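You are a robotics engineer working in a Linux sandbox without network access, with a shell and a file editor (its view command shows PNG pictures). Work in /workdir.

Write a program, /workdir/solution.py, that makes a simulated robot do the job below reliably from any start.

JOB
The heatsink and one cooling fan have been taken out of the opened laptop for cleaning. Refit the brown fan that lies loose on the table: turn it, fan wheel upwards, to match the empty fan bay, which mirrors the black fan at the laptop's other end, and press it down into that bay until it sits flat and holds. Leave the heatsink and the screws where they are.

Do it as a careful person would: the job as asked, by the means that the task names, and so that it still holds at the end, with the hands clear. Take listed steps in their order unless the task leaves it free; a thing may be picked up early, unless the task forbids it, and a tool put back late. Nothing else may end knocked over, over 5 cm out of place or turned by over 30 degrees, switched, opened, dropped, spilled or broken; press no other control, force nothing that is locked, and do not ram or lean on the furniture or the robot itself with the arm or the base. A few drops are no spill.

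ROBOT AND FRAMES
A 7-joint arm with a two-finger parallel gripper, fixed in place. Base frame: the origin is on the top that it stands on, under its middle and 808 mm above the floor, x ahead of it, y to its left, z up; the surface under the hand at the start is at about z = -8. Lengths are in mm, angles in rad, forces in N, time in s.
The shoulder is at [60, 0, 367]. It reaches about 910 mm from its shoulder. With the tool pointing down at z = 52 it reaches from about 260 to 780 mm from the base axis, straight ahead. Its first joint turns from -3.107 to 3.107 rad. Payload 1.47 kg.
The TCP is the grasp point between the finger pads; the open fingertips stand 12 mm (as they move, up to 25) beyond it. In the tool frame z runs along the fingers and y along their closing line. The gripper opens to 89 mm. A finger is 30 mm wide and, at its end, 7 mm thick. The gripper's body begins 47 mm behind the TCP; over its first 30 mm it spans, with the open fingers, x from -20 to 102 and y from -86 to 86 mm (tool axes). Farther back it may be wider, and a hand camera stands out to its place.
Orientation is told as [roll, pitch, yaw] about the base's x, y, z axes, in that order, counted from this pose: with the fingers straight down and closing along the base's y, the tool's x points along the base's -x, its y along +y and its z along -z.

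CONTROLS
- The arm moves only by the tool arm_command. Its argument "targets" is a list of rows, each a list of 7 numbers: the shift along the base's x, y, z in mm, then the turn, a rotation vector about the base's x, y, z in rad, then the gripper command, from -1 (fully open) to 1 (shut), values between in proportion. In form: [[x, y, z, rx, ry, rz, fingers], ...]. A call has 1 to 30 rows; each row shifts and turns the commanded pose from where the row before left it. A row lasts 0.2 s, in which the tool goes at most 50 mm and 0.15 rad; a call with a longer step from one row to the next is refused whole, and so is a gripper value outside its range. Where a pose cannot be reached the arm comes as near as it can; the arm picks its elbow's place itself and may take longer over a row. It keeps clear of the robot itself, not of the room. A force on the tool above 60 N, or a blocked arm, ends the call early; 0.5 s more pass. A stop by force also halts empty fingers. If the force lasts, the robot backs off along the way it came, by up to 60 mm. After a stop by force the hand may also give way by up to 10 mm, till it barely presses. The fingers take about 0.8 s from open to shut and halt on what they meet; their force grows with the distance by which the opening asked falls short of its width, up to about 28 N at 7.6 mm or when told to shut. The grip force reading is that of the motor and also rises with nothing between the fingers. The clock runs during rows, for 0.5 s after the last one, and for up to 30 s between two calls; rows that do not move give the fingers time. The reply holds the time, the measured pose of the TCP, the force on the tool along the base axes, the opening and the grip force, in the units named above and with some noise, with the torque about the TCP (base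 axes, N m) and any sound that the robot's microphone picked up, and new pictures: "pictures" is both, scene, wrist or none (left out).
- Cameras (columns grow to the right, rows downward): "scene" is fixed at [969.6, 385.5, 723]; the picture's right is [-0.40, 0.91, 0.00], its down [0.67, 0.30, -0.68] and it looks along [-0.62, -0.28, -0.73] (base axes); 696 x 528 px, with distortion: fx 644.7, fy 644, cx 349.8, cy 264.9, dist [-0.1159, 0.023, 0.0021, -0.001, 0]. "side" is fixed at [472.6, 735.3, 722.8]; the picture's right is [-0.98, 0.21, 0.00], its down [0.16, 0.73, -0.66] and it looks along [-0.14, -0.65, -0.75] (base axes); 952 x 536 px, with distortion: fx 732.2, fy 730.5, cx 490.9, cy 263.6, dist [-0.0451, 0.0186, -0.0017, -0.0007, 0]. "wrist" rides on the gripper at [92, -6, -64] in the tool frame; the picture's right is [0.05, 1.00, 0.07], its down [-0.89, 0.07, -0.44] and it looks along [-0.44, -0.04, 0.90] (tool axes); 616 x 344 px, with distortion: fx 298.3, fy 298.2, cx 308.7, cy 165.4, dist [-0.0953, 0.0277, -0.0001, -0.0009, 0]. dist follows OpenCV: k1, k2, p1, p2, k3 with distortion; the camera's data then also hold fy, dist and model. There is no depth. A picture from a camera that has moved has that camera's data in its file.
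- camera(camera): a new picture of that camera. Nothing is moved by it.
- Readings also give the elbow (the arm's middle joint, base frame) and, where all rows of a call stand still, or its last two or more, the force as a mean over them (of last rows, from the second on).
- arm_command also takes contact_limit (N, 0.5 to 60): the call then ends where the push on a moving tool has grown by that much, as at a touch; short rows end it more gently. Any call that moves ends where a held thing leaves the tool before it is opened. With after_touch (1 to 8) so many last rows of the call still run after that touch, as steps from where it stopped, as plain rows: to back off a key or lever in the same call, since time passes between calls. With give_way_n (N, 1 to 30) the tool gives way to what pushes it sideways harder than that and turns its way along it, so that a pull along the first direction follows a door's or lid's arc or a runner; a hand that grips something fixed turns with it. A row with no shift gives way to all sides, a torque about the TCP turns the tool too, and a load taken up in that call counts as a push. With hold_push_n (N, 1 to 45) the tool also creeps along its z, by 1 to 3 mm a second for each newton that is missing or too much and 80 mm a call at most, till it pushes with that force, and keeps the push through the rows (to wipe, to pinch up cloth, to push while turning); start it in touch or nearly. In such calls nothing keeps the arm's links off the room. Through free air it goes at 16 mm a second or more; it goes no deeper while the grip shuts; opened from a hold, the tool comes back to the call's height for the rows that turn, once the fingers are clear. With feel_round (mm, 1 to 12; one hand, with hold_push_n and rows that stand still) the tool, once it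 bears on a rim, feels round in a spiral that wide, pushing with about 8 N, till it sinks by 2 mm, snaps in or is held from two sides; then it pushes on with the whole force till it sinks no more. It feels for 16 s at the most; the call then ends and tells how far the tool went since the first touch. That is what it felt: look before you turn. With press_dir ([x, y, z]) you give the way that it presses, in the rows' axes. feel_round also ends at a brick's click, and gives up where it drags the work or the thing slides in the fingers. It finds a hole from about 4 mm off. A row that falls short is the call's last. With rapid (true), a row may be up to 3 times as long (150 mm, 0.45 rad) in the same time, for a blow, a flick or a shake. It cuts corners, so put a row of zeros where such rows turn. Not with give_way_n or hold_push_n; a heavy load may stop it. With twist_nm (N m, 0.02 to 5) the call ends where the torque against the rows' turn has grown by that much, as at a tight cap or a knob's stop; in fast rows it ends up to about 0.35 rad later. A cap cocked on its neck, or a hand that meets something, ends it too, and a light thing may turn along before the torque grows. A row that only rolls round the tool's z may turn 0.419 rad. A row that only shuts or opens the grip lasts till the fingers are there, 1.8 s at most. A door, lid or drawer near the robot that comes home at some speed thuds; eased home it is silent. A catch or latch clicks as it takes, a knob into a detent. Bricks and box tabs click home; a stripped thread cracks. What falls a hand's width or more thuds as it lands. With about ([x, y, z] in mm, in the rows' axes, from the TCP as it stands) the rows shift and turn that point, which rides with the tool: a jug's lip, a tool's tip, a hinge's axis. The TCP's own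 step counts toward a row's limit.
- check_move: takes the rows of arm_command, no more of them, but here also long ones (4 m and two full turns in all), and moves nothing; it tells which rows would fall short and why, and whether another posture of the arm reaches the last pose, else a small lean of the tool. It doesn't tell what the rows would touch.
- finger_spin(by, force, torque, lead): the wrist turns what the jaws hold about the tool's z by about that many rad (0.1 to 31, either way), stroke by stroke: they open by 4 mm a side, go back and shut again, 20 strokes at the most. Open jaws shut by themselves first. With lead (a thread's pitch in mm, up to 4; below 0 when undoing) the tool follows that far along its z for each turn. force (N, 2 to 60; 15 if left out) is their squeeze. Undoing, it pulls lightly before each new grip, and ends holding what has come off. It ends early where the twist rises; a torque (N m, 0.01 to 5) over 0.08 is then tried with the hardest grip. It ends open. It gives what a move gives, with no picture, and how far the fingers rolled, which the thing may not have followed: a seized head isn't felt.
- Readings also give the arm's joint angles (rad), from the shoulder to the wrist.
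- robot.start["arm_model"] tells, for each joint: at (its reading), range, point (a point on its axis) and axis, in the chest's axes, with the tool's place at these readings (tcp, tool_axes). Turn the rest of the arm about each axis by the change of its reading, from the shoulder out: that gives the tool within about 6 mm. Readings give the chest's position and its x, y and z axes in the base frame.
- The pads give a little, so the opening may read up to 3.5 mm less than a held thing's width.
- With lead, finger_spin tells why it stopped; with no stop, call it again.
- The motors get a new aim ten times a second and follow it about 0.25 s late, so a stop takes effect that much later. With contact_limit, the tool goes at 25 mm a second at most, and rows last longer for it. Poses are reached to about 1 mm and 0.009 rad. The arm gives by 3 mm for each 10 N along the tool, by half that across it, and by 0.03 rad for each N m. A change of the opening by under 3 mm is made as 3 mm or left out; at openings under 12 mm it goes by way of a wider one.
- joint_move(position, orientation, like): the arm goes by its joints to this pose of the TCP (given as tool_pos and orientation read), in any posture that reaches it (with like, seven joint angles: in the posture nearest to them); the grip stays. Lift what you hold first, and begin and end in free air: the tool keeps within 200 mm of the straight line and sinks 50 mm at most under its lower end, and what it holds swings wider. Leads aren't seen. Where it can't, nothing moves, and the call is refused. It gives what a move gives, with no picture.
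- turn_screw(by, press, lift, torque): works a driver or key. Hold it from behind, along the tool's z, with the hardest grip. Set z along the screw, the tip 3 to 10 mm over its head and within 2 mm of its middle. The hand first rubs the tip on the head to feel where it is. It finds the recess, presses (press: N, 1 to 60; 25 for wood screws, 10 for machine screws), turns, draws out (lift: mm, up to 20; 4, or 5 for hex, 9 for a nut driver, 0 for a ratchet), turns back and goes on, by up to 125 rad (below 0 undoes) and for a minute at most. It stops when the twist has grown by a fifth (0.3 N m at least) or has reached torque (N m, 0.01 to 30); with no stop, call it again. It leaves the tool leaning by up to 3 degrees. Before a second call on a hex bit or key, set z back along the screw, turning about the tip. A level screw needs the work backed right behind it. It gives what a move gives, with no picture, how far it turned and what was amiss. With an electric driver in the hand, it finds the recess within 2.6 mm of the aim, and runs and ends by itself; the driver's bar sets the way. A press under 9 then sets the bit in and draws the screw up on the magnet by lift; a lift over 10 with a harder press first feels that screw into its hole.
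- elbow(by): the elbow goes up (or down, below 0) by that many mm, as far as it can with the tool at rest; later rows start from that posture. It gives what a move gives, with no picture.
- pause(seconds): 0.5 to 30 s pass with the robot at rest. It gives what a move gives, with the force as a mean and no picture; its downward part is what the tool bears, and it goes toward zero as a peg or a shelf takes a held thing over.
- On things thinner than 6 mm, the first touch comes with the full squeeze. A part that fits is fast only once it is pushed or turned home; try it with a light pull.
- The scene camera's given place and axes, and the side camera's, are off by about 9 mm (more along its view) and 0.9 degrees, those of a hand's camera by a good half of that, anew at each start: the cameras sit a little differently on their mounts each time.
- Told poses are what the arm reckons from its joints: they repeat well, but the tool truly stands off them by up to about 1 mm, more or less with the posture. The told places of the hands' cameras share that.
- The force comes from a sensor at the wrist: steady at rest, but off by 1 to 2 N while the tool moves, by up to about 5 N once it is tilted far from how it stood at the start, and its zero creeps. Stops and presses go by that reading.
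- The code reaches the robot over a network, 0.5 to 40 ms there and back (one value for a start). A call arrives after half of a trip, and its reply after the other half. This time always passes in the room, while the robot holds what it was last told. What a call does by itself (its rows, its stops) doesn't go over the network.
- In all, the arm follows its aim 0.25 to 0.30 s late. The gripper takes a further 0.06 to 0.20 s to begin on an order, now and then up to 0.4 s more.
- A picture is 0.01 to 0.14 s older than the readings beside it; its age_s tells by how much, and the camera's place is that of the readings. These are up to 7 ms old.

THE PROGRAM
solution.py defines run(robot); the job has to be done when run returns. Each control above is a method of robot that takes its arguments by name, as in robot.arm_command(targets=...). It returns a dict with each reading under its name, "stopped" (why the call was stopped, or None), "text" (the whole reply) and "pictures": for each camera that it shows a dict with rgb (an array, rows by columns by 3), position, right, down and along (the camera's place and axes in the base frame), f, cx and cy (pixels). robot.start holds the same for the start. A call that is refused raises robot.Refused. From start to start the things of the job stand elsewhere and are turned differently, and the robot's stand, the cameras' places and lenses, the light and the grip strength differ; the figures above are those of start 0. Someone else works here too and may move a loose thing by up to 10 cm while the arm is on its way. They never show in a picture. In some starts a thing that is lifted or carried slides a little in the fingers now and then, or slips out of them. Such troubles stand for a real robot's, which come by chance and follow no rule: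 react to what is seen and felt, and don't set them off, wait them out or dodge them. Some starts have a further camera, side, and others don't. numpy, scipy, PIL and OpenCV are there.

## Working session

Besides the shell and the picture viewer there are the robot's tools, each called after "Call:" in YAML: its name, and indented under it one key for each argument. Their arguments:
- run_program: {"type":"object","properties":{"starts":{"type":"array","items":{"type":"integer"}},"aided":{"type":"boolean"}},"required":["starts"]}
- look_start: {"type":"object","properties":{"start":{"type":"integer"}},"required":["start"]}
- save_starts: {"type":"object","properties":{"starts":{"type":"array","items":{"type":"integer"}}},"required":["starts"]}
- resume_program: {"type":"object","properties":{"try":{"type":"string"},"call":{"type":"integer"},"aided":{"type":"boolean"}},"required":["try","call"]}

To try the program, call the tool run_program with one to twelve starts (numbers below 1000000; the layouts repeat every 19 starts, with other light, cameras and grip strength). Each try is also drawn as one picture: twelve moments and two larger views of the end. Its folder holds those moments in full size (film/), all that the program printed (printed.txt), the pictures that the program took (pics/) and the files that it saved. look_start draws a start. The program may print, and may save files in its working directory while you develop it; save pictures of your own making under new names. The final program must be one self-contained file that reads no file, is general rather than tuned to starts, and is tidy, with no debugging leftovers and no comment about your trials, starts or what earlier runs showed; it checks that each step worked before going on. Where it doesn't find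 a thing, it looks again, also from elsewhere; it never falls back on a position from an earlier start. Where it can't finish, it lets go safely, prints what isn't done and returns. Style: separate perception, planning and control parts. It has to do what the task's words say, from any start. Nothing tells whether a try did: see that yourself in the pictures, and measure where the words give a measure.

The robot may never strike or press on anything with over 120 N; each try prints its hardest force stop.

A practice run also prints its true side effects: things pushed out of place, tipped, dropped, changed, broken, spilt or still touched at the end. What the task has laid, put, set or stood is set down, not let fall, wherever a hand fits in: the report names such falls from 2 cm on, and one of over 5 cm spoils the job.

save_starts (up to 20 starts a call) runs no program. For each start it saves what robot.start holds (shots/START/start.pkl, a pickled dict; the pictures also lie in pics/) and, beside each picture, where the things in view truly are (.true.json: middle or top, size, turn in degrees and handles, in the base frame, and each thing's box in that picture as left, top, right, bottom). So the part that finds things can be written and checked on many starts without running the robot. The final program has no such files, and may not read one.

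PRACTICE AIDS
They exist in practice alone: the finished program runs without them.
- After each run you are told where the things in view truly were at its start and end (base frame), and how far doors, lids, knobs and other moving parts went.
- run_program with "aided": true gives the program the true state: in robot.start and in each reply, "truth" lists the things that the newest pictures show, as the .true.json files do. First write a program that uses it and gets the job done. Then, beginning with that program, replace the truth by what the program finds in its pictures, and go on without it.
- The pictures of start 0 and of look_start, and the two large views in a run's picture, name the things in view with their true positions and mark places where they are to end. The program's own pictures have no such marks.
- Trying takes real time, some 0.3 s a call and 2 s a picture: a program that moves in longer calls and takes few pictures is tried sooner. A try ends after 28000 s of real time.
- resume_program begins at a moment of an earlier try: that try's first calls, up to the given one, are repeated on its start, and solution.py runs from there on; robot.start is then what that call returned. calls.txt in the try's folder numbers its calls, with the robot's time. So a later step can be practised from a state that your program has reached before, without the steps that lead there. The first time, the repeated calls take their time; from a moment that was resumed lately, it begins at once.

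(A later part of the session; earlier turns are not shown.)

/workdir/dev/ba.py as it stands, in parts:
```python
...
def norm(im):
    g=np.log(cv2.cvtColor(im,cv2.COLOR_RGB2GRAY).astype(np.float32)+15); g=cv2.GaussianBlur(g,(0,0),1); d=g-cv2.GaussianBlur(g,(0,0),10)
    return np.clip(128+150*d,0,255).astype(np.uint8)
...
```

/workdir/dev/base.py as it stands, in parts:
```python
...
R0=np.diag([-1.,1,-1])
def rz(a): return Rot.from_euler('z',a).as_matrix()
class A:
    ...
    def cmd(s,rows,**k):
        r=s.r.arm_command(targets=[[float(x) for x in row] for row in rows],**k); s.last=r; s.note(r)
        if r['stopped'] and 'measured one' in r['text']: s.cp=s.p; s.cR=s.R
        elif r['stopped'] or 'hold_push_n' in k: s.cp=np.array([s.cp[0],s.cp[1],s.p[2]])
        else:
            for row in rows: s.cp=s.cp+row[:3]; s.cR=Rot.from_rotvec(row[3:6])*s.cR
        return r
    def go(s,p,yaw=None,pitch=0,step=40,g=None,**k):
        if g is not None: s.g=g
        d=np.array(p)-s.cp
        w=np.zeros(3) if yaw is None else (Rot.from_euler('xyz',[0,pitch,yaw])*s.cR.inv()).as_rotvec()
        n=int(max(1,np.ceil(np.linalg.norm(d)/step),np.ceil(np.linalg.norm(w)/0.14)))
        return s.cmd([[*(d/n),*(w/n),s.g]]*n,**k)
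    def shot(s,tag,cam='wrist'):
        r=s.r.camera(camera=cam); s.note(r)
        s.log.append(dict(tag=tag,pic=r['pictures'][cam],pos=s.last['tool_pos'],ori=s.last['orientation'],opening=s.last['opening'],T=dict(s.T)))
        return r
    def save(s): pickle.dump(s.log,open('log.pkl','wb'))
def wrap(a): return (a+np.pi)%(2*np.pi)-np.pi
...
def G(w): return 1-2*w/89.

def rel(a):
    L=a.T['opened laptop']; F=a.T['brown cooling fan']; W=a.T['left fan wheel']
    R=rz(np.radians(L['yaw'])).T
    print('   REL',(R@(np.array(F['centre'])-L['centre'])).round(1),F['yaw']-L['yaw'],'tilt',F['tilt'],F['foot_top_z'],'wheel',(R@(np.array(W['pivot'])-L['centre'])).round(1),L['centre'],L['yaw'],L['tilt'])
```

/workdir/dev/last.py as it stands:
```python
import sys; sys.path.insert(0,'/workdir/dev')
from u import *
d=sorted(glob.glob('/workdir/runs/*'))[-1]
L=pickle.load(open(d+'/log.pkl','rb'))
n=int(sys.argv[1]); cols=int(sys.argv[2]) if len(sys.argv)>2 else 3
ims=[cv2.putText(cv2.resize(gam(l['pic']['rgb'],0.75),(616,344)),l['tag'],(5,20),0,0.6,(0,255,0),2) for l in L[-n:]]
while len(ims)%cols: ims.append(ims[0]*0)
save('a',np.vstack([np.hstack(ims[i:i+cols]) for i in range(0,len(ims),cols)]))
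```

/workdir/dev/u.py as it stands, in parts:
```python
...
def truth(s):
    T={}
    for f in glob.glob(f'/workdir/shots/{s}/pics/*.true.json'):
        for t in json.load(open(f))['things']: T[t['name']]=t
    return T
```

```bash
cd /workdir && python3 dev/last.py 6; tail -3 $(ls -d runs/* | tail -1)/calls.txt | cut -c1-200; head -10 $(ls -d runs/* | tail -1)/printed.txt
```

```text
53 54.9 s arm_command
54 56.0 s pause
55 56.0 s camera
touch clock: 23.5 | tool_pos: [624.3, 222.3, 17.3] | orientation: [-0.002, 0.0, -0.627] | ft_force: [-0.6, 0.0, 0.9] | moment: [-0.04, 0.0, -0.01] | opening: 79.9 | gripper_force: 0.6 | stopped in row 21: the force on the tool changed by as much as was asked; the commanded pose now lies on the row's line, as far along as the tool got
shut clock: 26.0 | tool_pos: [623.8, 222.7, 21.0] | orientation: [-0.003, -0.005, -0.625] | ft_force: [0.1, -0.1, 0.1] | mean force: [0.04, -0.02, 0.23] | moment: [0.0, 0.04, 0.01] | opening: 69.1 | gripper_force: 27.9
   REL [-118.9  -18.4    2. ] 0.0 tilt 3 [-2.0, 11.0] wheel [-121.9   -5.7    2. ] [564.0, 119.0, 3.0] -126.0 0
[623.85410197 222.47328849   5.        ] [618.50181143 225.99977828   3.        ]
lift clock: 27.0 | tool_pos: [623.8, 222.6, 31.6] | orientation: [-0.003, -0.005, -0.625] | ft_force: [0.1, 0.1, -0.4] | moment: [-0.01, 0.02, 0.0] | opening: 69.1 | gripper_force: 27.4
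over clock: 27.8 | tool_pos: [618.8, 226.4, 31.9] | orientation: [-0.002, -0.005, -0.625] | ft_force: [-0.1, 0.2, -0.5] | moment: [-0.03, -0.02, 0.0] | opening: 69.1 | gripper_force: 26.8
   REL [-118.4  -24.2   13. ] 0.0 tilt 4 [9.0, 22.0] wheel [-122.2  -12.1   13. ] [564.0, 119.0, 3.0] -126.0 0
touch clock: 31.3 | tool_pos: [619.2, 225.9, 20.8] | orientation: [-0.003, -0.005, -0.625] | ft_force: [-0.1, 0.1, 0.5] | moment: [-0.04, 0.01, 0.0] | opening: 69.1 | gripper_force: 27.2 | stopped in row 15: the force on the tool changed by as much as was asked; the commanded pose now lies on the row's line, as far along as the tool got
   REL [-118.4  -24.2    2. ] -1.0 tilt 3 [-1.0, 11.0] wheel [-121.4  -11.6    2. ] [564.0, 119.0, 3.0] -126.0 0
open clock: 32.9 | tool_pos: [619.2, 225.9, 20.8] | orientation: [-0.003, -0.005, -0.625] | ft_force: [0.1, 0.1, 0.1] | mean force: [0.05, 0.1, 0.25] | moment: [-0.01, 0.01, 0.0] | opening: 76.0 | gripper_force: 0.1
```

View /workdir/pics/a.png

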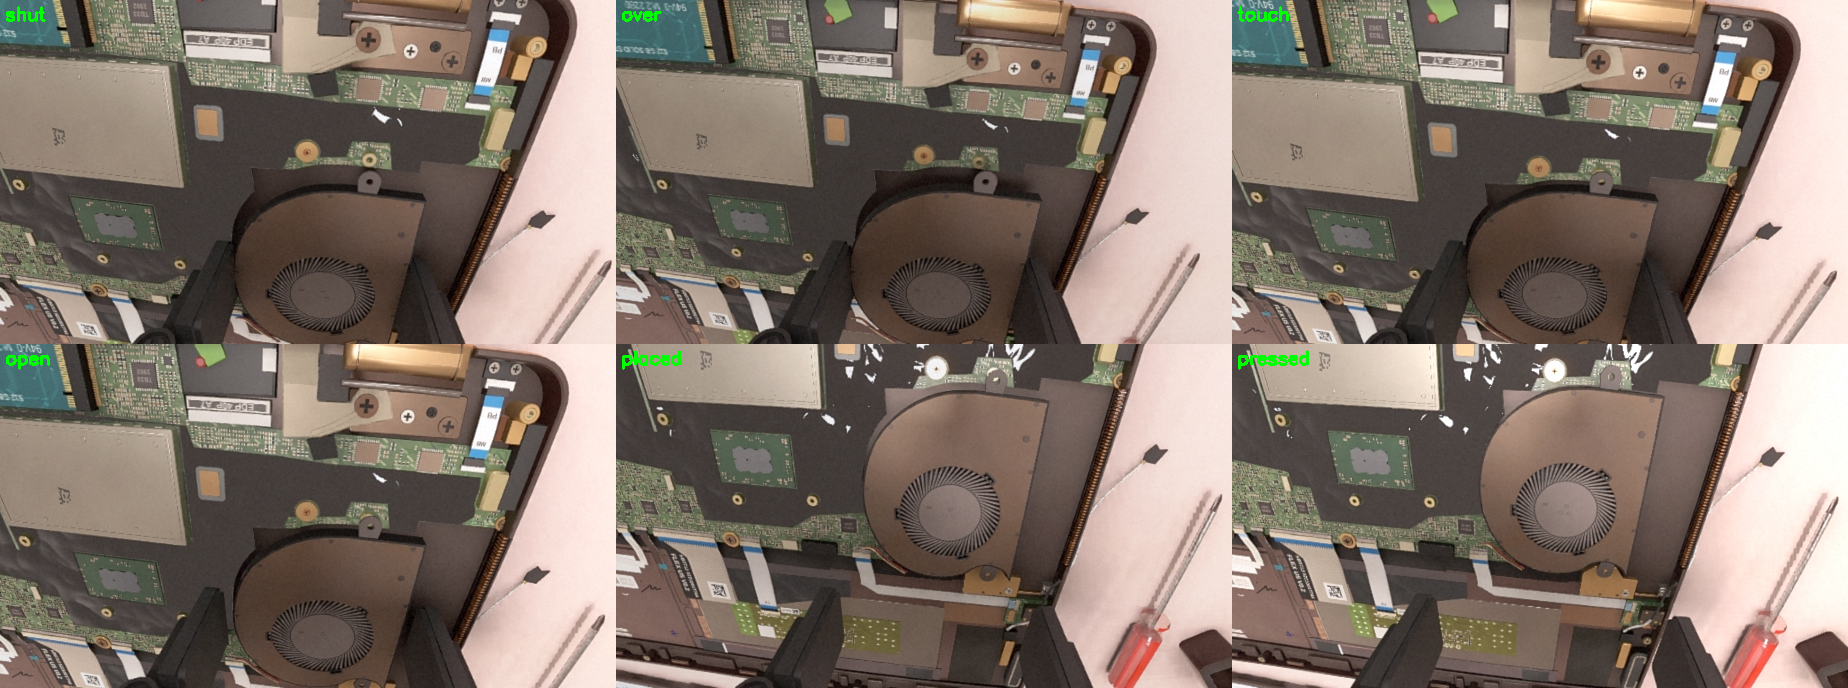

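```bash
cd /workdir && cat dev/base.py > solution.py; cat >> solution.py <<'E'
STD=['stopped', 'text', 'clock', 'tool_pos', 'orientation', 'ft_force', 'moment', 'opening', 'gripper_force', 'joint angles', 'elbow', "joints allow a turn about the tool's z of", 'chest position', 'chest axes', 'truth', 'pictures']
def brief(t,r): print(t,r['clock'],r['tool_pos'],r['orientation'],r['ft_force'],r['opening'],[(k,r[k]) for k in r if k not in STD],[l for l in r['text'].split('\n') if ':' not in l])
def run(robot):
    a=A(robot); a.last=robot.pause(seconds=0.5); a.cp=a.p; a.cR=a.R
    L=a.T['opened laptop']; F=a.T['brown cooling fan']
    Lc=np.array(L['centre']); Ly=np.radians(-126); Fc=np.array(F['centre']); Fy=np.radians(F['yaw'])
    y1=wrap(Ly+np.pi/2)+0.003
    gp=Fc+rz(Fy)@[0,6,0]
    a.go([*gp[:2],35],y1,g=G(80))
    a.go([*gp[:2],21],step=5)
    a.g=1; brief('shut',a.cmd([[0]*6+[1]])); a.shot('shut'); rel(a)
    for i in range(14):
        brief('pull',a.cmd([[0,0,1,0,0,0,a.g]]))
    a.shot('pulled'); rel(a)
    r=a.cmd([[0,0,-1,0,0,0,a.g]]*20,contact_limit=4); brief('touch',r); a.shot('touch'); rel(a)
    a.g=G(76); brief('open',a.cmd([[0]*6+[a.g]]))
    a.go(a.cp+[0,0,20]); a.go(gp+rz(y1)@[40,0,45]); robot.pause(seconds=0.5); a.shot('placed'); rel(a)
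    a.go([*Fc[:2],38],g=G(44))
    brief('touch',a.cmd([[0,0,-1,0,0,0,a.g]]*25,contact_limit=3))
    for f in (4,20,45,4):
        r=a.cmd([[0,0,0,0,0,0,a.g]]*10,hold_push_n=f); brief(f'push{f}',r)
    a.shot('push'); rel(a)
    brief('up',a.go(a.cp+[0,0,10],step=5))
    brief('touch',a.cmd([[0,0,-1,0,0,0,a.g]]*25,contact_limit=3))
    brief('up',a.go(a.cp+[0,0,30],step=10)); a.go(gp+rz(y1)@[40,0,45],g=-1); robot.pause(seconds=0.5); a.shot('pressed'); rel(a)
    a.save()
E
```

```text
(no output)
```

Call:
resume_program:
  try: "006_start0"
  call: 55
  aided: true

```text
start 0: the program ran to its end; ended at 101 s after 40 calls; force stops 0; side effects: none; picture: runs/007_start0/film.png
truly, at the start (base frame, mm): opened laptop middle [564.0, 119.0, 3.0], turned -126.0 degrees; brown cooling fan middle [392.0, 349.0, -5.0], turned -132.0 degrees; left fan wheel middle [402.0, 343.0, -5.0], turned to 0.0 degrees (shut 0.0, open 360.0); blue precision screwdriver middle [453.0, 247.0, 2.0], turned -42.0 degrees; teal ssd middle [474.0, 181.0, 4.0], turned -126.0 degrees; memory shield middle [523.0, 188.0, 4.0], turned -126.0 degrees; laptop power button middle [594.0, 321.0, 4.0], slid to -0.0 (shut 0.0, open 1.0); white antenna lead middle [659.0, 293.0, -4.0], turned to 0.0 degrees (shut 0.0, open 150.0); laptop lid middle [565.0, 118.0, -5.0], turned to -0.0 degrees (shut 0.0, open 135.0); black cooling fan middle [481.0, 47.0, 3.0], turned -126.0 degrees; keyboard connector latch middle [569.0, 98.0, 3.0], turned to -0.0 degrees (shut 0.0, open 90.0); audio board ribbon cable middle [635.0, 170.0, 1.0], turned to -0.0 degrees (shut 0.0, open 50.0); right fan wheel middle [483.0, 37.0, 3.0], turned to -0.0 degrees (shut 0.0, open 360.0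); plastic pry card middle [301.0, 15.0, -8.0], turned -141.0 degrees; red antenna lead middle [467.0, 16.0, 7.0], turned to -0.0 degrees (shut 0.0, open 150.0); touchpad ribbon cable middle [610.0, 115.0, 1.0], turned to -0.0 degrees (shut 0.0, open 50.0)
truly, at the end (base frame, mm): opened laptop middle [568.0, 120.0, 3.0], turned -127.0 degrees; left fan wheel middle [628.0, 225.0, 3.0], turned to -2.3 degrees (shut 0.0, open 360.0); audio board connector latch middle [629.0, 176.0, 3.0], turned to -0.0 degrees (shut 0.0, open 90.0); audio board ribbon cable middle [639.0, 171.0, 1.0], turned to -0.0 degrees (shut 0.0, open 50.0); brown cooling fan middle [616.0, 230.0, 3.0], turned -126.0 degrees; touchpad connector latch middle [595.0, 129.0, 3.0], turned to -0.0 degrees (shut 0.0, open 90.0); touchpad ribbon cable middle [614.0, 115.0, 1.0], turned to -0.0 degrees (shut 0.0, open 50.0); white antenna lead middle [663.0, 293.0, -4.0], turned to 0.0 degrees (shut 0.0, open 150.0); laptop lid middle [569.0, 119.0, -5.0], turned to -0.0 degrees (shut 0.0, open 135.0); memory shield middle [527.0, 188.0, 4.0], turned -127.0 degrees; keyboard connector latch middle [573.0, 99.0, 3.0], turned to -0.0 degrees (shut 0.0, open 90.0); laptop power button middle [598.0, 321.0, 4.0], slid to -0.0 (shut 0.0, open 1.0); keyboard ribbon cable middle [592.0, 85.0, 1.0], turned to 0.0 degrees (shut 0.0, open 50.0); red screwdriver middle [736.0, 293.0, -1.0], turned 55.0 degrees; backlight connector latch middle [558.0, 78.0, 3.0], turned to -0.0 degrees (shut 0.0, open 90.0); backlight ribbon cable middle [567.0, 71.0, 1.0], turned to -0.0 degrees (shut 0.0, open 50.0)
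truly, parts that move: left fan wheel turns from 0 (shut) to 360 (open) degrees: 0 at the start, -2.4 to 0 on the way, -2.3 at the end; laptop power button slides from 0 (shut) to 1 (open) mm: -0 at the start, -0 to -0 on the way, -0 at the end; white antenna lead turns from 0 (shut) to 150 (open) degrees: 0 at the start, 0 to 0 on the way, 0 at the end; laptop lid turns from 0 (shut) to 135 (open) degrees: -0 at the start, -0 to -0 on the way, -0 at the end; keyboard connector latch turns from 0 (shut) to 90 (open) degrees: -0 at the start, -0 to -0 on the way, -0 at the end; audio board ribbon cable turns from 0 (shut) to 50 (open) degrees: -0 at the start, -0 to -0 on the way, -0 at the end; right fan wheel turns from 0 (shut) to 360 (open) degrees: -0 at the start, -0 to -0 on the way, -0 at the end; red antenna lead turns from 0 (shut) to 150 (open) degrees: -0 at the start, -0 to -0 on the way, -0 at the end
.3] 69.1 [] []
pull 70.2 [618.7, 226.5, 33.3] [-0.003, 0.002, -0.623] [-0.1, 0.0, -0.3] 69.1 [] []
pull 71.0 [618.8, 226.5, 34.0] [-0.003, 0.002, -0.623] [-0.1, 0.0, -0.3] 69.1 [] []
pull 71.7 [618.6, 226.5, 35.0] [-0.003, 0.002, -0.623] [-0.1, 0.0, -0.2] 69.1 [] []
   REL [-117.5  -28.5   14. ] 1.0 tilt 0 [14.0, 20.0] wheel [-120.2  -16.7   14. ] [565.0, 120.0, 3.0] -127.0 0
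touch 75.5 [618.9, 226.6, 21.7] [-0.003, 0.002, -0.623] [-0.2, -0.1, 0.7] 69.1 [('stopped in row 16', "the force on the tool changed by as much as was asked; the commanded pose now lies on the row's line, as far along as the tool got")] []
   REL [-118.1  -27.7    1. ] 1.0 tilt 0 [1.0, 7.0] wheel [-121.4  -15.1    0. ] [564.0, 120.0, 3.0] -127.0 0
open 77.0 [619.0, 226.6, 21.7] [-0.003, 0.002, -0.623] [0.1, 0.0, 0.3] 76.0 [('mean force', [0.0, -0.01, 0.3])] []
   REL [-118.1  -27.7    0. ] 1.0 tilt 0 [0.0, 6.0] wheel [-121.4  -15.1   -1. ] [564.0, 120.0, 3.0] -127.0 0
touch 83.8 [614.6, 230.3, 29.5] [-0.003, 0.002, -0.623] [0.1, 0.1, 0.6] 43.9 [('heard', 'snap'), ('stopped in row 12', "the force on the tool changed by as much as was asked; the commanded pose now lies on the row's line, as far along as the tool got")] []
push4 86.4 [614.5, 230.3, 29.4] [0.0, 0.0, -0.623] [0.1, 0.1, 3.5] 43.9 [('mean force', [-0.25, 0.02, 3.72])] []
push20 89.5 [618.2, 232.6, 29.3] [0.005, -0.002, -0.623] [-4.5, -1.0, 20.8] 41.9 [('mean force', [-4.23, -0.89, 18.71])] []
push45 92.4 [622.1, 234.0, 4.3] [0.018, -0.009, -0.625] [4.4, 1.8, 15.4] 61.9 [('mean force', [-3.3, -1.11, 32.01])] []
push4 94.1 [619.7, 233.6, 14.9] [0.012, -0.002, -0.623] [-3.5, -1.8, 9.0] 49.1 [('mean force', [2.67, 1.32, 11.82]), ('stopped in row 6', 'the held thing left the tool; the commanded pose is now the measured one')] []
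   REL [-117.5  -28.5    0. ] 1.0 tilt 0 [0.0, 6.0] wheel [-120.8  -15.9    0. ] [568.0, 119.0, 3.0] -127.0 0
up 95.9 [620.0, 235.2, 24.0] [0.015, -0.005, -0.622] [0.1, 0.2, 3.0] 52.4 [('stopped in row 2', 'the held thing left the tool; the commanded pose is now the measured one')] []
touch 96.6 [620.8, 236.1, 26.7] [0.019, -0.004, -0.622] [0.0, 0.0, 4.3] 45.2 [('stopped in row 1', "the force on the tool changed by as much as was asked; the commanded pose now lies on the row's line, as far along as the tool got")] []
up 98.0 [619.3, 233.9, 54.0] [0.014, -0.011, -0.621] [-0.2, 0.1, 0.0] 43.6 [] []
   REL [-116.7  -27.9    0. ] 1.0 tilt 0 [0.0, 6.0] wheel [-120.   -15.3    0. ] [568.0, 120.0, 3.0] -127.0 0
```

```bash
cd /workdir && python3 dev/last.py 6; head -20 $(ls -d runs/* | tail -1)/printed.txt
```

```text
shut 60.9 [618.8, 226.3, 20.8] [-0.005, 0.002, -0.623] [-0.2, -0.1, 0.4] 69.1 [('mean force', [-0.15, -0.02, 0.35])] []
   REL [-118.1  -27.7    0. ] 1.0 tilt 0 [0.0, 6.0] wheel [-120.8  -15.9   -1. ] [564.0, 120.0, 3.0] -127.0 0
pull 61.7 [618.9, 226.5, 22.0] [-0.003, 0.002, -0.623] [0.1, 0.0, 0.3] 69.1 [('heard', 'pop')] []
pull 62.5 [618.8, 226.5, 22.8] [-0.003, 0.002, -0.623] [0.0, 0.1, -0.3] 69.1 [] []
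pull 63.2 [618.4, 226.3, 23.5] [-0.003, 0.002, -0.623] [0.0, -0.1, -0.2] 69.1 [] []
pull 64.0 [618.5, 226.6, 25.2] [-0.003, 0.002, -0.623] [-0.1, 0.0, -0.2] 69.1 [] []
pull 64.8 [618.6, 226.7, 26.1] [-0.003, 0.002, -0.623] [0.0, -0.1, -0.2] 69.1 [] []
pull 65.5 [618.7, 226.5, 26.8] [-0.003, 0.002, -0.623] [-0.1, 0.0, -0.2] 69.1 [] []
pull 66.3 [618.6, 226.4, 27.8] [-0.003, 0.002, -0.623] [0.1, -0.1, -0.2] 69.1 [] []
pull 67.1 [618.7, 226.5, 28.7] [-0.003, 0.002, -0.623] [0.0, 0.0, -0.3] 69.1 [] []
pull 67.9 [618.5, 226.4, 29.6] [-0.003, 0.002, -0.623] [0.0, 0.1, -0.3] 69.1 [] []
pull 68.6 [618.6, 226.4, 31.4] [-0.003, 0.002, -0.623] [0.1, -0.1, -0.3] 69.1 [] []
pull 69.4 [618.9, 226.6, 32.4] [-0.003, 0.002, -0.623] [0.1, -0.1, -0.3] 69.1 [] []
pull 70.2 [618.7, 226.5, 33.3] [-0.003, 0.002, -0.623] [-0.1, 0.0, -0.3] 69.1 [] []
pull 71.0 [618.8, 226.5, 34.0] [-0.003, 0.002, -0.623] [-0.1, 0.0, -0.3] 69.1 [] []
pull 71.7 [618.6, 226.5, 35.0] [-0.003, 0.002, -0.623] [-0.1, 0.0, -0.2] 69.1 [] []
   REL [-117.5  -28.5   14. ] 1.0 tilt 0 [14.0, 20.0] wheel [-120.2  -16.7   14. ] [565.0, 120.0, 3.0] -127.0 0
touch 75.5 [618.9, 226.6, 21.7] [-0.003, 0.002, -0.623] [-0.2, -0.1, 0.7] 69.1 [('stopped in row 16', "the force on the tool changed by as much as was asked; the commanded pose now lies on the row's line, as far along as the tool got")] []
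   REL [-118.1  -27.7    1. ] 1.0 tilt 0 [1.0, 7.0] wheel [-121.4  -15.1    0. ] [564.0, 120.0, 3.0] -127.0 0
open 77.0 [619.0, 226.6, 21.7] [-0.003, 0.002, -0.623] [0.1, 0.0, 0.3] 76.0 [('mean force', [0.0, -0.01, 0.3])] []
```

```bash
cd /workdir/dev && python3 -c "
from u import *
for s in range(19):
    d=pickle.load(open(f'../shots/{s}/start.pkl','rb')); T=truth(s); L=T['opened laptop']
    m=d['arm_model']; C=np.array(d['chest position']); A=np.array(d['chest axes']); sh=C+np.array(m['point'][0])@A
    b=np.array(L['centre'])+rz(np.radians(L['yaw']))@[-118.6,-19,0]
    v=b-sh; az=np.degrees(np.arctan2(v[1],v[0]))
    F=T.get('left fan wheel'); 
    p=d['pictures']['wrist']; R0=np.diag([-1,1,-1])
    print(s,sh.round(),'bay r',np.hypot(*v[:2]).round(),'az',az.round(),'q7',((az-L['yaw']-90)%360-180).round(),'fan r',F and np.hypot(*(F['centre']-sh)[:2]).round(),np.round(d['joint angles'],1),(R0@(p['position']-d['tool_pos'])).round(),(R0@p['along']).round(2),(R0@p['right']).round(2))
"
```

```text
0 [ 60.  -0. 367.] bay r 603.0 az 22.0 q7 -122.0 fan r 485.0 [ 0.8  0.1  0.1  2.2 -0.   0.9 -2.2] [ 91.  -4. -62.] [-0.44 -0.04  0.9 ] [0.05 1.   0.07]
1 [ 60.   0. 367.] bay r 590.0 az 22.0 q7 -112.0 fan r 460.0 [ 0.8 -0.2  0.1  2.5  0.   0.9 -2.2] [ 82.   2. -57.] [-0.53 -0.02  0.85] [-0.02  1.    0.01]
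2 [ 60.  -0. 367.] bay r 452.0 az 47.0 q7 129.0 fan r 405.0 [ 0.8 -0.2 -0.1  2.5 -0.   0.8 -2.5] [ 86.   3. -58.] [-0.56 -0.07  0.83] [-0.11  0.99  0.01]
3 [ 60.  -0. 367.] bay r 651.0 az 28.0 q7 -112.0 fan r 542.0 [ 0.8  0.2  0.1  2.1 -0.   0.9 -2.2] [ 84.   6. -58.] [-0.5  -0.06  0.86] [-0.01  1.    0.06]
4 [ 60.   0. 367.] bay r 591.0 az 26.0 q7 -116.0 fan r 463.0 [ 0.9 -0.1  0.1  2.5  0.   0.7 -2.1] [ 82.   4. -56.] [-0.53  0.05  0.85] [0.1  1.   0.01]
5 [ 60.  -0. 367.] bay r 634.0 az 22.0 q7 -116.0 fan r 498.0 [ 1.2 -0.1  0.1  2.4  0.   0.9 -1.8] [ 91.   6. -58.] [-0.51 -0.06  0.86] [0.02 1.   0.08]
6 [ 60.  -0. 367.] bay r 606.0 az 18.0 q7 -116.0 fan r 500.0 [ 0.8 -0.2  0.1  2.3  0.   0.9 -2.2] [ 86.   5. -57.] [-0.58 -0.06  0.82] [0.05 0.99 0.11]
7 [ 60.   0. 367.] bay r 633.0 az 20.0 q7 -120.0 fan r 535.0 [ 0.2  0.1  0.4  2.1 -0.1  0.9 -2.6] [ 84.  -5. -60.] [-0.53 -0.06  0.85] [-0.03  1.    0.05]
8 [ 60.   0. 367.] bay r 803.0 az 71.0 q7 -106.0 fan r 709.0 [ 1.3  0.2  0.1  2.  -0.   0.9 -1.7] [ 83.  -5. -58.] [-0.55  0.03  0.83] [0.07 1.   0.01]
9 [ 60.  -0. 367.] bay r 730.0 az 75.0 q7 -104.0 fan r None [ 1.1 -0.   0.1  2.4  0.   0.8 -2. ] [ 90.   1. -61.] [-0.51 -0.04  0.86] [0.07 0.99 0.09]
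10 [ 60.   0. 367.] bay r 511.0 az 18.0 q7 -116.0 fan r None [-0.   0.2 -0.3  2.2  0.1  0.8  2.7] [ 84.   5. -60.] [-0.49 -0.05  0.87] [-0.    1.    0.06]
11 [ 60.   0. 367.] bay r 526.0 az 24.0 q7 -113.0 fan r None [-1.3  0.7  1.4  2.1 -0.9  1.1 -2.6] [ 94.   6. -62.] [-0.57  0.02  0.82] [0.05 1.   0.01]
12 [ 60.  -0. 367.] bay r 651.0 az 22.0 q7 -118.0 fan r None [-0.9  0.5  1.2  2.2 -0.6  0.9 -2.4] [ 85.  -4. -58.] [-0.53 -0.03  0.85] [-0.1   0.99 -0.02]
13 [ 60.  -0. 367.] bay r 376.0 az 55.0 q7 139.0 fan r 321.0 [ 0.1  0.2 -0.4  2.2  0.1  0.7  2.8] [ 90.  -1. -60.] [-0.51 -0.02  0.86] [-0.06  1.   -0.01]
14 [ 60.   0. 367.] bay r 588.0 az 20.0 q7 -115.0 fan r 467.0 [ 0.1  0.2  0.4  2.1 -0.1  0.9 -2.6] [ 87.   3. -62.] [-0.53 -0.05  0.84] [0.06 0.99 0.1 ]
15 [ 60.   0. 367.] bay r 661.0 az 19.0 q7 -112.0 fan r 545.0 [ 0.7 -0.2  0.   2.4  0.   0.9 -2.4] [ 94.  -3. -62.] [-0.51 -0.02  0.86] [0.06 1.   0.06]
16 [ 60.  -0. 367.] bay r 488.0 az 28.0 q7 -120.0 fan r 371.0 [ 0.1  0.1  0.5  2.2 -0.1  0.8 -2.5] [ 92.  -2. -59.] [-0.55 -0.03  0.84] [-0.06  1.   -0.01]
17 [ 60.   0. 367.] bay r 613.0 az 19.0 q7 -117.0 fan r 480.0 [ 0.7 -0.1  0.1  2.4  0.   0.9 -2.3] [ 90.  -3. -58.] [-0.48 -0.01  0.88] [0.06 1.   0.04]
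18 [ 60.  -0. 367.] bay r 419.0 az 39.0 q7 131.0 fan r None [ 0.1  0.2  0.4  2.2 -0.1  0.8 -2.6] [ 89.   4. -58.] [-0.56  0.02  0.83] [0.06 1.   0.02]
```

Call:
save_starts:
  starts: [19,21,27,28,29,32,46,47,1000,1001,1002,1003,50004,50005,50006,999990,999991,999992,999993,999994]

```text
shots/19: start.pkl, pics/000_scene.true.json, pics/000_wrist.true.json, pics/000_side.true.json
shots/21: start.pkl, pics/000_scene.true.json, pics/000_wrist.true.json, pics/000_side.true.json
shots/27: start.pkl, pics/000_scene.true.json, pics/000_wrist.true.json, pics/000_side.true.json
shots/28: start.pkl, pics/000_scene.true.json, pics/000_wrist.true.json, pics/000_side.true.json
shots/29: start.pkl, pics/000_scene.true.json, pics/000_wrist.true.json, pics/000_side.true.json
shots/32: start.pkl, pics/000_scene.true.json, pics/000_wrist.true.json, pics/000_side.true.json
shots/46: start.pkl, pics/000_scene.true.json, pics/000_wrist.true.json, pics/000_side.true.json
shots/47: start.pkl, pics/000_scene.true.json, pics/000_wrist.true.json, pics/000_side.true.json
shots/1000: start.pkl, pics/000_scene.true.json, pics/000_wrist.true.json, pics/000_side.true.json
shots/1001: start.pkl, pics/000_scene.true.json, pics/000_wrist.true.json, pics/000_side.true.json
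shots/1002: start.pkl, pics/000_scene.true.json, pics/000_wrist.true.json, pics/000_side.true.json
shots/1003: start.pkl, pics/000_scene.true.json, pics/000_wrist.true.json, pics/000_side.true.json
shots/50004: start.pkl, pics/000_scene.true.json, pics/000_wrist.true.json, pics/000_side.true.json
shots/50005: start.pkl, pics/000_scene.true.json, pics/000_wrist.true.json, pics/000_side.true.json
shots/50006: start.pkl, pics/000_scene.true.json, pics/000_wrist.true.json, pics/000_side.true.json
shots/999990: start.pkl, pics/000_scene.true.json, pics/000_wrist.true.json, pics/000_side.true.json
shots/999991: start.pkl, pics/000_scene.true.json, pics/000_wrist.true.json, pics/000_side.true.json
shots/999992: start.pkl, pics/000_scene.true.json, pics/000_wrist.true.json, pics/000_side.true.json
shots/999993: start.pkl, pics/000_scene.true.json, pics/000_wrist.true.json, pics/000_side.true.json
shots/999994: start.pkl, pics/000_scene.true.json, pics/000_wrist.true.json, pics/000_side.true.json
```

```bash
cd /workdir/dev && python3 -c "
from u import *
for s in sorted([int(p.split('/')[-1]) for p in glob.glob('../shots/*')],key=lambda s:(s%19,s)):
    d=pickle.load(open(f'../shots/{s}/start.pkl','rb')); T=truth(s); L=T['opened laptop']; F=T.get('brown cooling fan')
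    print(s%19,s,len(d['pictures']),L['centre'],L['yaw'],L['tilt'],L['size'][0],F and (F['centre'],F['yaw'],F['tilt'],F['size'][1]),T['laptop lid']['now'] if 'laptop lid' in T else '',[(k,v['now']) for k,v in T.items() if abs(v.get('now',0))>0.2])
"
```

```text
0 0 3 [564.0, 119.0, 3.0] -126.0 0 359.0 ([392.0, 349.0, -5.0], -132.0, 0, 91.0) -0.0 []
0 19 3 [564.0, 119.0, 3.0] -126.0 0 359.0 ([391.0, 349.0, -5.0], -132.0, 0, 91.0) -0.0 []
1 1 3 [535.0, 124.0, 6.0] -136.0 0 359.0 ([367.0, 338.0, -2.0], -133.0, 0, 91.0) -0.0 []
1 999990 3 [535.0, 124.0, 6.0] -136.0 0 359.0 None -0.0 []
2 2 3 [483.0, 366.0, 5.0] 8.0 0 359.0 ([454.0, 96.0, -3.0], 5.0, 0, 91.0) -0.0 []
2 21 3 [483.0, 366.0, 5.0] 8.0 0 359.0 None -0.0 []
2 999991 3 [483.0, 366.0, 5.0] 8.0 0 359.0 ([454.0, 96.0, -3.0], 5.0, 0, 91.0)  []
3 3 3 [572.0, 205.0, 4.0] -130.0 0 359.0 ([407.0, 413.0, -4.0], -132.0, 0, 91.0) -0.0 []
3 999992 3 [572.0, 205.0, 4.0] -130.0 0 359.0 ([407.0, 413.0, -4.0], -132.0, 0, 91.0)  []
4 4 3 [535.0, 151.0, 3.0] -128.0 0 359.0 ([356.0, 353.0, -5.0], -129.0, 0, 91.0) -0.0 []
4 999993 3 [535.0, 151.0, 3.0] -128.0 0 359.0 None  []
5 5 3 [584.0, 134.0, 11.0] -132.0 0 359.0 ([419.0, 339.0, 2.0], -132.0, 0, 91.0)  []
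5 999994 3 [584.0, 134.0, 11.0] -132.0 0 359.0 None  []
6 6 3 [564.0, 93.0, 7.0] -136.0 0 359.0 ([429.0, 333.0, -2.0], -140.0, 0, 91.0)  []
7 7 3 [593.0, 113.0, 5.0] -130.0 0 359.0 ([463.0, 348.0, -3.0], -141.0, 0, 91.0) -0.0 []
8 8 3 [334.0, 640.0, 4.0] -93.0 0 359.0 ([80.0, 707.0, -5.0], -95.0, 0, 91.0)  []
8 27 3 [334.0, 640.0, 4.0] -93.0 0 359.0 ([80.0, 707.0, -5.0], -95.0, 0, 91.0)  []
8 46 3 [334.0, 640.0, 4.0] -93.0 0 359.0 None  []
9 9 3 [271.0, 585.0, 6.0] -91.0 0 359.0 None  []
9 28 3 [271.0, 585.0, 6.0] -91.0 0 359.0 None  []
9 47 3 [271.0, 585.0, 6.0] -91.0 0 359.0 None -0.0 []
10 10 3 [474.0, 61.0, 7.0] -136.0 1 359.0 None  []
10 29 3 [474.0, 61.0, 7.0] -136.0 1 359.0 ([323.0, 300.0, -3.0], -132.0, 0, 91.0) -0.0 []
11 11 3 [474.0, 114.0, 6.0] -133.0 0 359.0 None -0.0 []
12 12 3 [601.0, 142.0, 5.0] -130.0 0 359.0 None -0.0 []
12 1000 3 [601.0, 142.0, 5.0] -130.0 0 359.0 ([435.0, 344.0, -3.0], -133.0, 0, 91.0)  []
13 13 3 [394.0, 337.0, 8.0] 6.0 0 359.0 ([372.0, 73.0, -1.0], 4.0, 0, 91.0)  []
13 32 3 [394.0, 337.0, 8.0] 6.0 0 359.0 None -0.0 []
13 1001 3 [394.0, 337.0, 8.0] 6.0 0 359.0 ([372.0, 73.0, -1.0], 4.0, 0, 91.0) -0.0 []
14 14 3 [542.0, 104.0, 8.0] -135.0 0 359.0 ([393.0, 323.0, -1.0], -135.0, 0, 91.0) -0.0 []
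14 1002 3 [542.0, 104.0, 8.0] -135.0 0 359.0 ([393.0, 323.0, -1.0], -135.0, 0, 91.0) -0.0 []
15 15 3 [607.0, 124.0, 6.0] -139.0 0 359.0 ([464.0, 362.0, -2.0], -139.0, 0, 91.0) -0.0 []
15 1003 3 [607.0, 125.0, 6.0] -139.0 0 359.0 ([464.0, 362.0, -2.0], -139.0, 0, 91.0)  []
15 50004 3 [607.0, 124.0, 6.0] -139.0 0 359.0 None -0.0 []
16 16 3 [445.0, 117.0, 11.0] -122.0 0 359.0 None -0.0 []
16 50005 3 [445.0, 116.0, 11.0] -122.0 0 359.0 ([258.0, 312.0, 2.0], -128.0, 0, 91.0)  []
17 17 3 [570.0, 105.0, 4.0] -134.0 0 359.0 ([414.0, 318.0, -4.0], -134.0, 0, 91.0) -0.0 []
17 50006 3 [570.0, 105.0, 4.0] -134.0 0 359.0 ([414.0, 318.0, -4.0], -134.0, 0, 91.0)  []
18 18 3 [505.0, 279.0, 5.0] -2.0 0 359.0 None -0.0 []
```

```bash
cd /workdir && cat > dev/collect.py <<'E'
import numpy as np, pickle
from scipy.spatial.transform import Rotation
DOWN=np.diag([-1.,1,-1])
def wrap(a): return (a+np.pi)%(2*np.pi)-np.pi
def turn(axis,a): return Rotation.from_euler(axis,a).as_matrix()
def frame(R=np.eye(3),p=(0,0,0)):
    T=np.eye(4); T[:3,:3]=R; T[:3,3]=p; return T
def apply(T,P): return np.asarray(P,float)@T[:3,:3].T+T[:3,3]
def heading(v): return np.arctan2(v[1],v[0])
def raised(T,h): return frame(p=(0,0,h))@T
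def tip(w): return np.interp(w,[0,20,40,66,78,89],[24.1,25,23.9,19.5,16.1,11.9])
def corners(w): return np.array([[x,y*(w/2+7),tip(w)] for x in(-15,15) for y in(-1,1)])
class Arm:
    def __init__(s,robot):
        s.robot=robot; s.state=robot.start; s.aim=s.pose; s.grip=-1.; s.log=[]; s.T={}; s.note(robot.start)
        s.shoulder=np.array([60,0,367.])
        p=robot.start['pictures']['wrist']
        s.mount=np.linalg.inv(s.pose)@frame(np.array([p['right'],p['down'],p['along']]).T,p['position'])
    def note(s,r):
        for t in r.get('truth') or []: s.T[t['name']]=t
    @property
    def pose(s): return frame(Rotation.from_euler('xyz',s.state['orientation']).as_matrix()@DOWN,s.state['tool_pos'])
    def twist(s,T): return wrap(heading(T[:3,3]-s.shoulder)-heading(T[:3,0]))
    def stretch(s,T):
        v=T[:3,3]-247*T[:3,2]-s.shoulder; u=v-(v@T[:3,2])*T[:3,2]
        return np.linalg.norm(v-76*u/np.linalg.norm(u))-648.9
    def send(s,rows,**k):
        r=s.robot.arm_command(targets=[[*map(float,x),s.grip] for x in rows],**k); s.state=r
        if r['stopped'] or 'out of reach' in r['text']: s.aim=s.pose
        else:
            for x in rows: s.aim=frame(Rotation.from_rotvec(x[3:]).as_matrix()@s.aim[:3,:3],s.aim[:3,3]+x[:3])
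        if 'out of reach' in r['text'] or 'heard' in r or (r['stopped'] and 'contact_limit' not in k): s.say('  !')
        return r
    def say(s,t):
        r=s.state
        print(t,r['tool_pos'],r['ft_force'],r['opening'],np.round(r['joint angles'],1).tolist(),[l[:130] for l in r['text'].split('\n') if l.startswith(('heard','stopped','out of'))])
    def move(s,T,step=35,**k):
        A=s.aim; now=s.state['joint angles'][6]; now+=wrap(s.twist(A)-now)
        dy=wrap(heading(T[:3,3]-s.shoulder)-heading(A[:3,3]-s.shoulder))-(s.twist(T)-now)
        rest=Rotation.from_matrix((turn('z',dy)@A[:3,:3]).T@T[:3,:3]).as_rotvec()
        d=T[:3,3]-A[:3,3]
        n=int(max(1,np.ceil(np.linalg.norm(d)/step),np.ceil((abs(dy)+np.linalg.norm(rest))/0.145)))
        Rs=[turn('z',dy*i/n)@A[:3,:3]@Rotation.from_rotvec(rest*i/n).as_matrix() for i in range(n+1)]
        rows=[np.r_[d/n,Rotation.from_matrix(b@a.T).as_rotvec()] for a,b in zip(Rs,Rs[1:])]+[np.zeros(6)]*2
        for i in range(0,len(rows),30):
            r=s.send(rows[i:i+30],**k)
            if r['stopped']: break
        return r
    def fingers(s,w): s.grip=float(np.clip(1-2*w/89,-1,1)); return s.send([np.zeros(6)])
    def touch(s,d,f=3): return s.send([np.array([0,0,-1,0,0,0.])]*int(d),contact_limit=f)
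    def shot(s,tag):
        r=s.robot.camera(camera='wrist'); s.note(r)
        s.log.append(dict(tag=tag,pic=r['pictures']['wrist'],pos=s.state['tool_pos'],ori=s.state['orientation'],opening=s.state['opening'],T=dict(s.T)))
    def view(s,target,R,side=0,clear=40,dist=130):
        ray=R@s.mount[:3,:3]@[side,-0.08,1]; ray/=np.linalg.norm(ray)
        p=target-R@s.mount[:3,3]
        low=(corners(89)@R.T)[:,2].min()+p[2]-target[2]
        T=frame(R,p-ray*max(dist,(clear-low)/-ray[2]))
        while s.stretch(T)>-10:
            v=s.shoulder-T[:3,3]; T[:3,3]+=3*v/np.linalg.norm(v)
        return T
def rel(a):
    L=a.T['opened laptop']; F=a.T['brown cooling fan']
    R=turn('z',np.radians(L['yaw'])).T
    print('   REL',(R@(np.array(F['centre'])-L['centre'])).round(1),F['yaw']-L['yaw'],'tilt',F['tilt'],F['foot_top_z'])
def job(a):
    def tp(n,off): t=a.T[n]; return frame(turn('z',np.radians(t['yaw'])),t['centre'])@frame(p=off)
    seat=tp('opened laptop',[-118.6,-26,3])
    def grasp(k,flip,lean):
        w,c,yaw=[(69.2,[0,5],np.pi/2),(83.5,[1,3.1],0)][k]
        R=turn('z',yaw+flip)@DOWN@turn('y',lean)
        pt=np.array([-15 if lean else 0,0,tip(w)])
        return frame(R,np.r_[c,-5.7]-R@pt-(2*turn('z',yaw+flip)@DOWN[:,0] if lean else 0)),w,lean
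    opts=[grasp(k,f,l) for l in (0,np.radians(32)) for k in (0,1) for f in (0,np.pi)]
    g,w,lean=[o for o in opts if a.stretch(seat@o[0])<-8 and abs(a.twist(seat@o[0]))<np.pi/2][0]
    P=seat@g; print('grasp',w,lean,a.stretch(P))
    R=P[:3,:3]; r=np.radians
    look=apply(seat,[20,-5,-3])
    first=True
    for yaw,ln,roll,side in ((0,10,0,0),(40,0,0,0),(0,5,15,0),(0,25,0,0),(0,5,-15,0),(-40,0,0,0),(0,10,0,0.35),(0,10,0,-0.35)):
        T=a.view(look,turn('z',r(yaw))@R@turn('y',r(ln)*(0.6 if lean else 1))@turn('x',r(roll)),side)
        if first: a.move(raised(T,a.aim[2,3]-T[2,3])); a.shot('high'); a.say('high'); first=False
        a.move(T); a.shot('bay')
    a.move(a.view(apply(seat,[0,0,0]),R,0,20,115)); a.shot('bay1')
    if not lean:
        for x in (110,230):
            for y in (-30,80):
                a.move(a.view(apply(seat,[x,y,0]),R@turn('y',0.3),0,80,180)); a.shot('lap')
    a.move(raised(a.aim,60))
    T=a.view(apply(seat,[35,-230,0]),R,0,100); a.move(T); a.shot('fanhigh')
    fan=tp('brown cooling fan',[0,0,3]); K=fan@g
    for side in (0.3,-0.3,0):
        a.move(a.view(fan[:3,3],K[:3,:3],side,25,115)); a.shot('fan')
    fan=tp('brown cooling fan',[0,0,3]); K=fan@g
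    wide=min(89,w+11); a.grip=1-2*wide/89
    a.move(raised(K,10)); a.shot('pre'); a.touch(20); a.say('table %.1f'%(apply(a.pose,corners(wide))[:,2].min()-fan[2,3]))
    a.move(a.aim@frame(p=(0,0,-(tip(w)-tip(wide))))); a.fingers(0); a.say('shut'); a.shot('shut'); rel(a)
    a.move(raised(a.aim,30),10); a.shot('lift')
    rr=a.move(raised(P,a.aim[2,3]-P[2,3]),25); a.shot('over'); rel(a)
    if rr['stopped']: return
    a.move(raised(P,8),10); a.shot('over2')
    a.touch(15); a.say('down %.1f'%(a.pose[2,3]-P[2,3])); a.shot('touch'); rel(a)
    a.fingers(w+7); a.move(raised(a.aim,20)); a.grip=-1.
    a.move(a.view(apply(seat,[0,0,0]),R,0,20,115)); a.shot('placed'); rel(a)
    pw=44
    a.grip=1-2*pw/89
    a.move(raised(P@frame(p=(0,0,tip(w)-tip(pw))),14)); a.touch(15,4); a.say('press')
    if 'heard' not in a.state: a.touch(15,14); a.say('press2')
    a.move(raised(a.aim,20)); a.grip=-1.
    for side in (0.3,-0.3,0):
        a.move(a.view(apply(seat,[0,0,0]),R,side,20,115)); a.shot('pressed')
    rel(a)
def run(robot):
    a=Arm(robot)
    try: job(a)
    finally: pickle.dump(a.log,open('log.pkl','wb'))
E
cp dev/collect.py solution.py; python3 -c "
from solution import *
R=DOWN@turn('y',0.5); print(R)"
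```

```text
[[-0.87758256  0.         -0.47942554]
 [ 0.          1.          0.        ]
 [ 0.47942554  0.         -0.87758256]]
```

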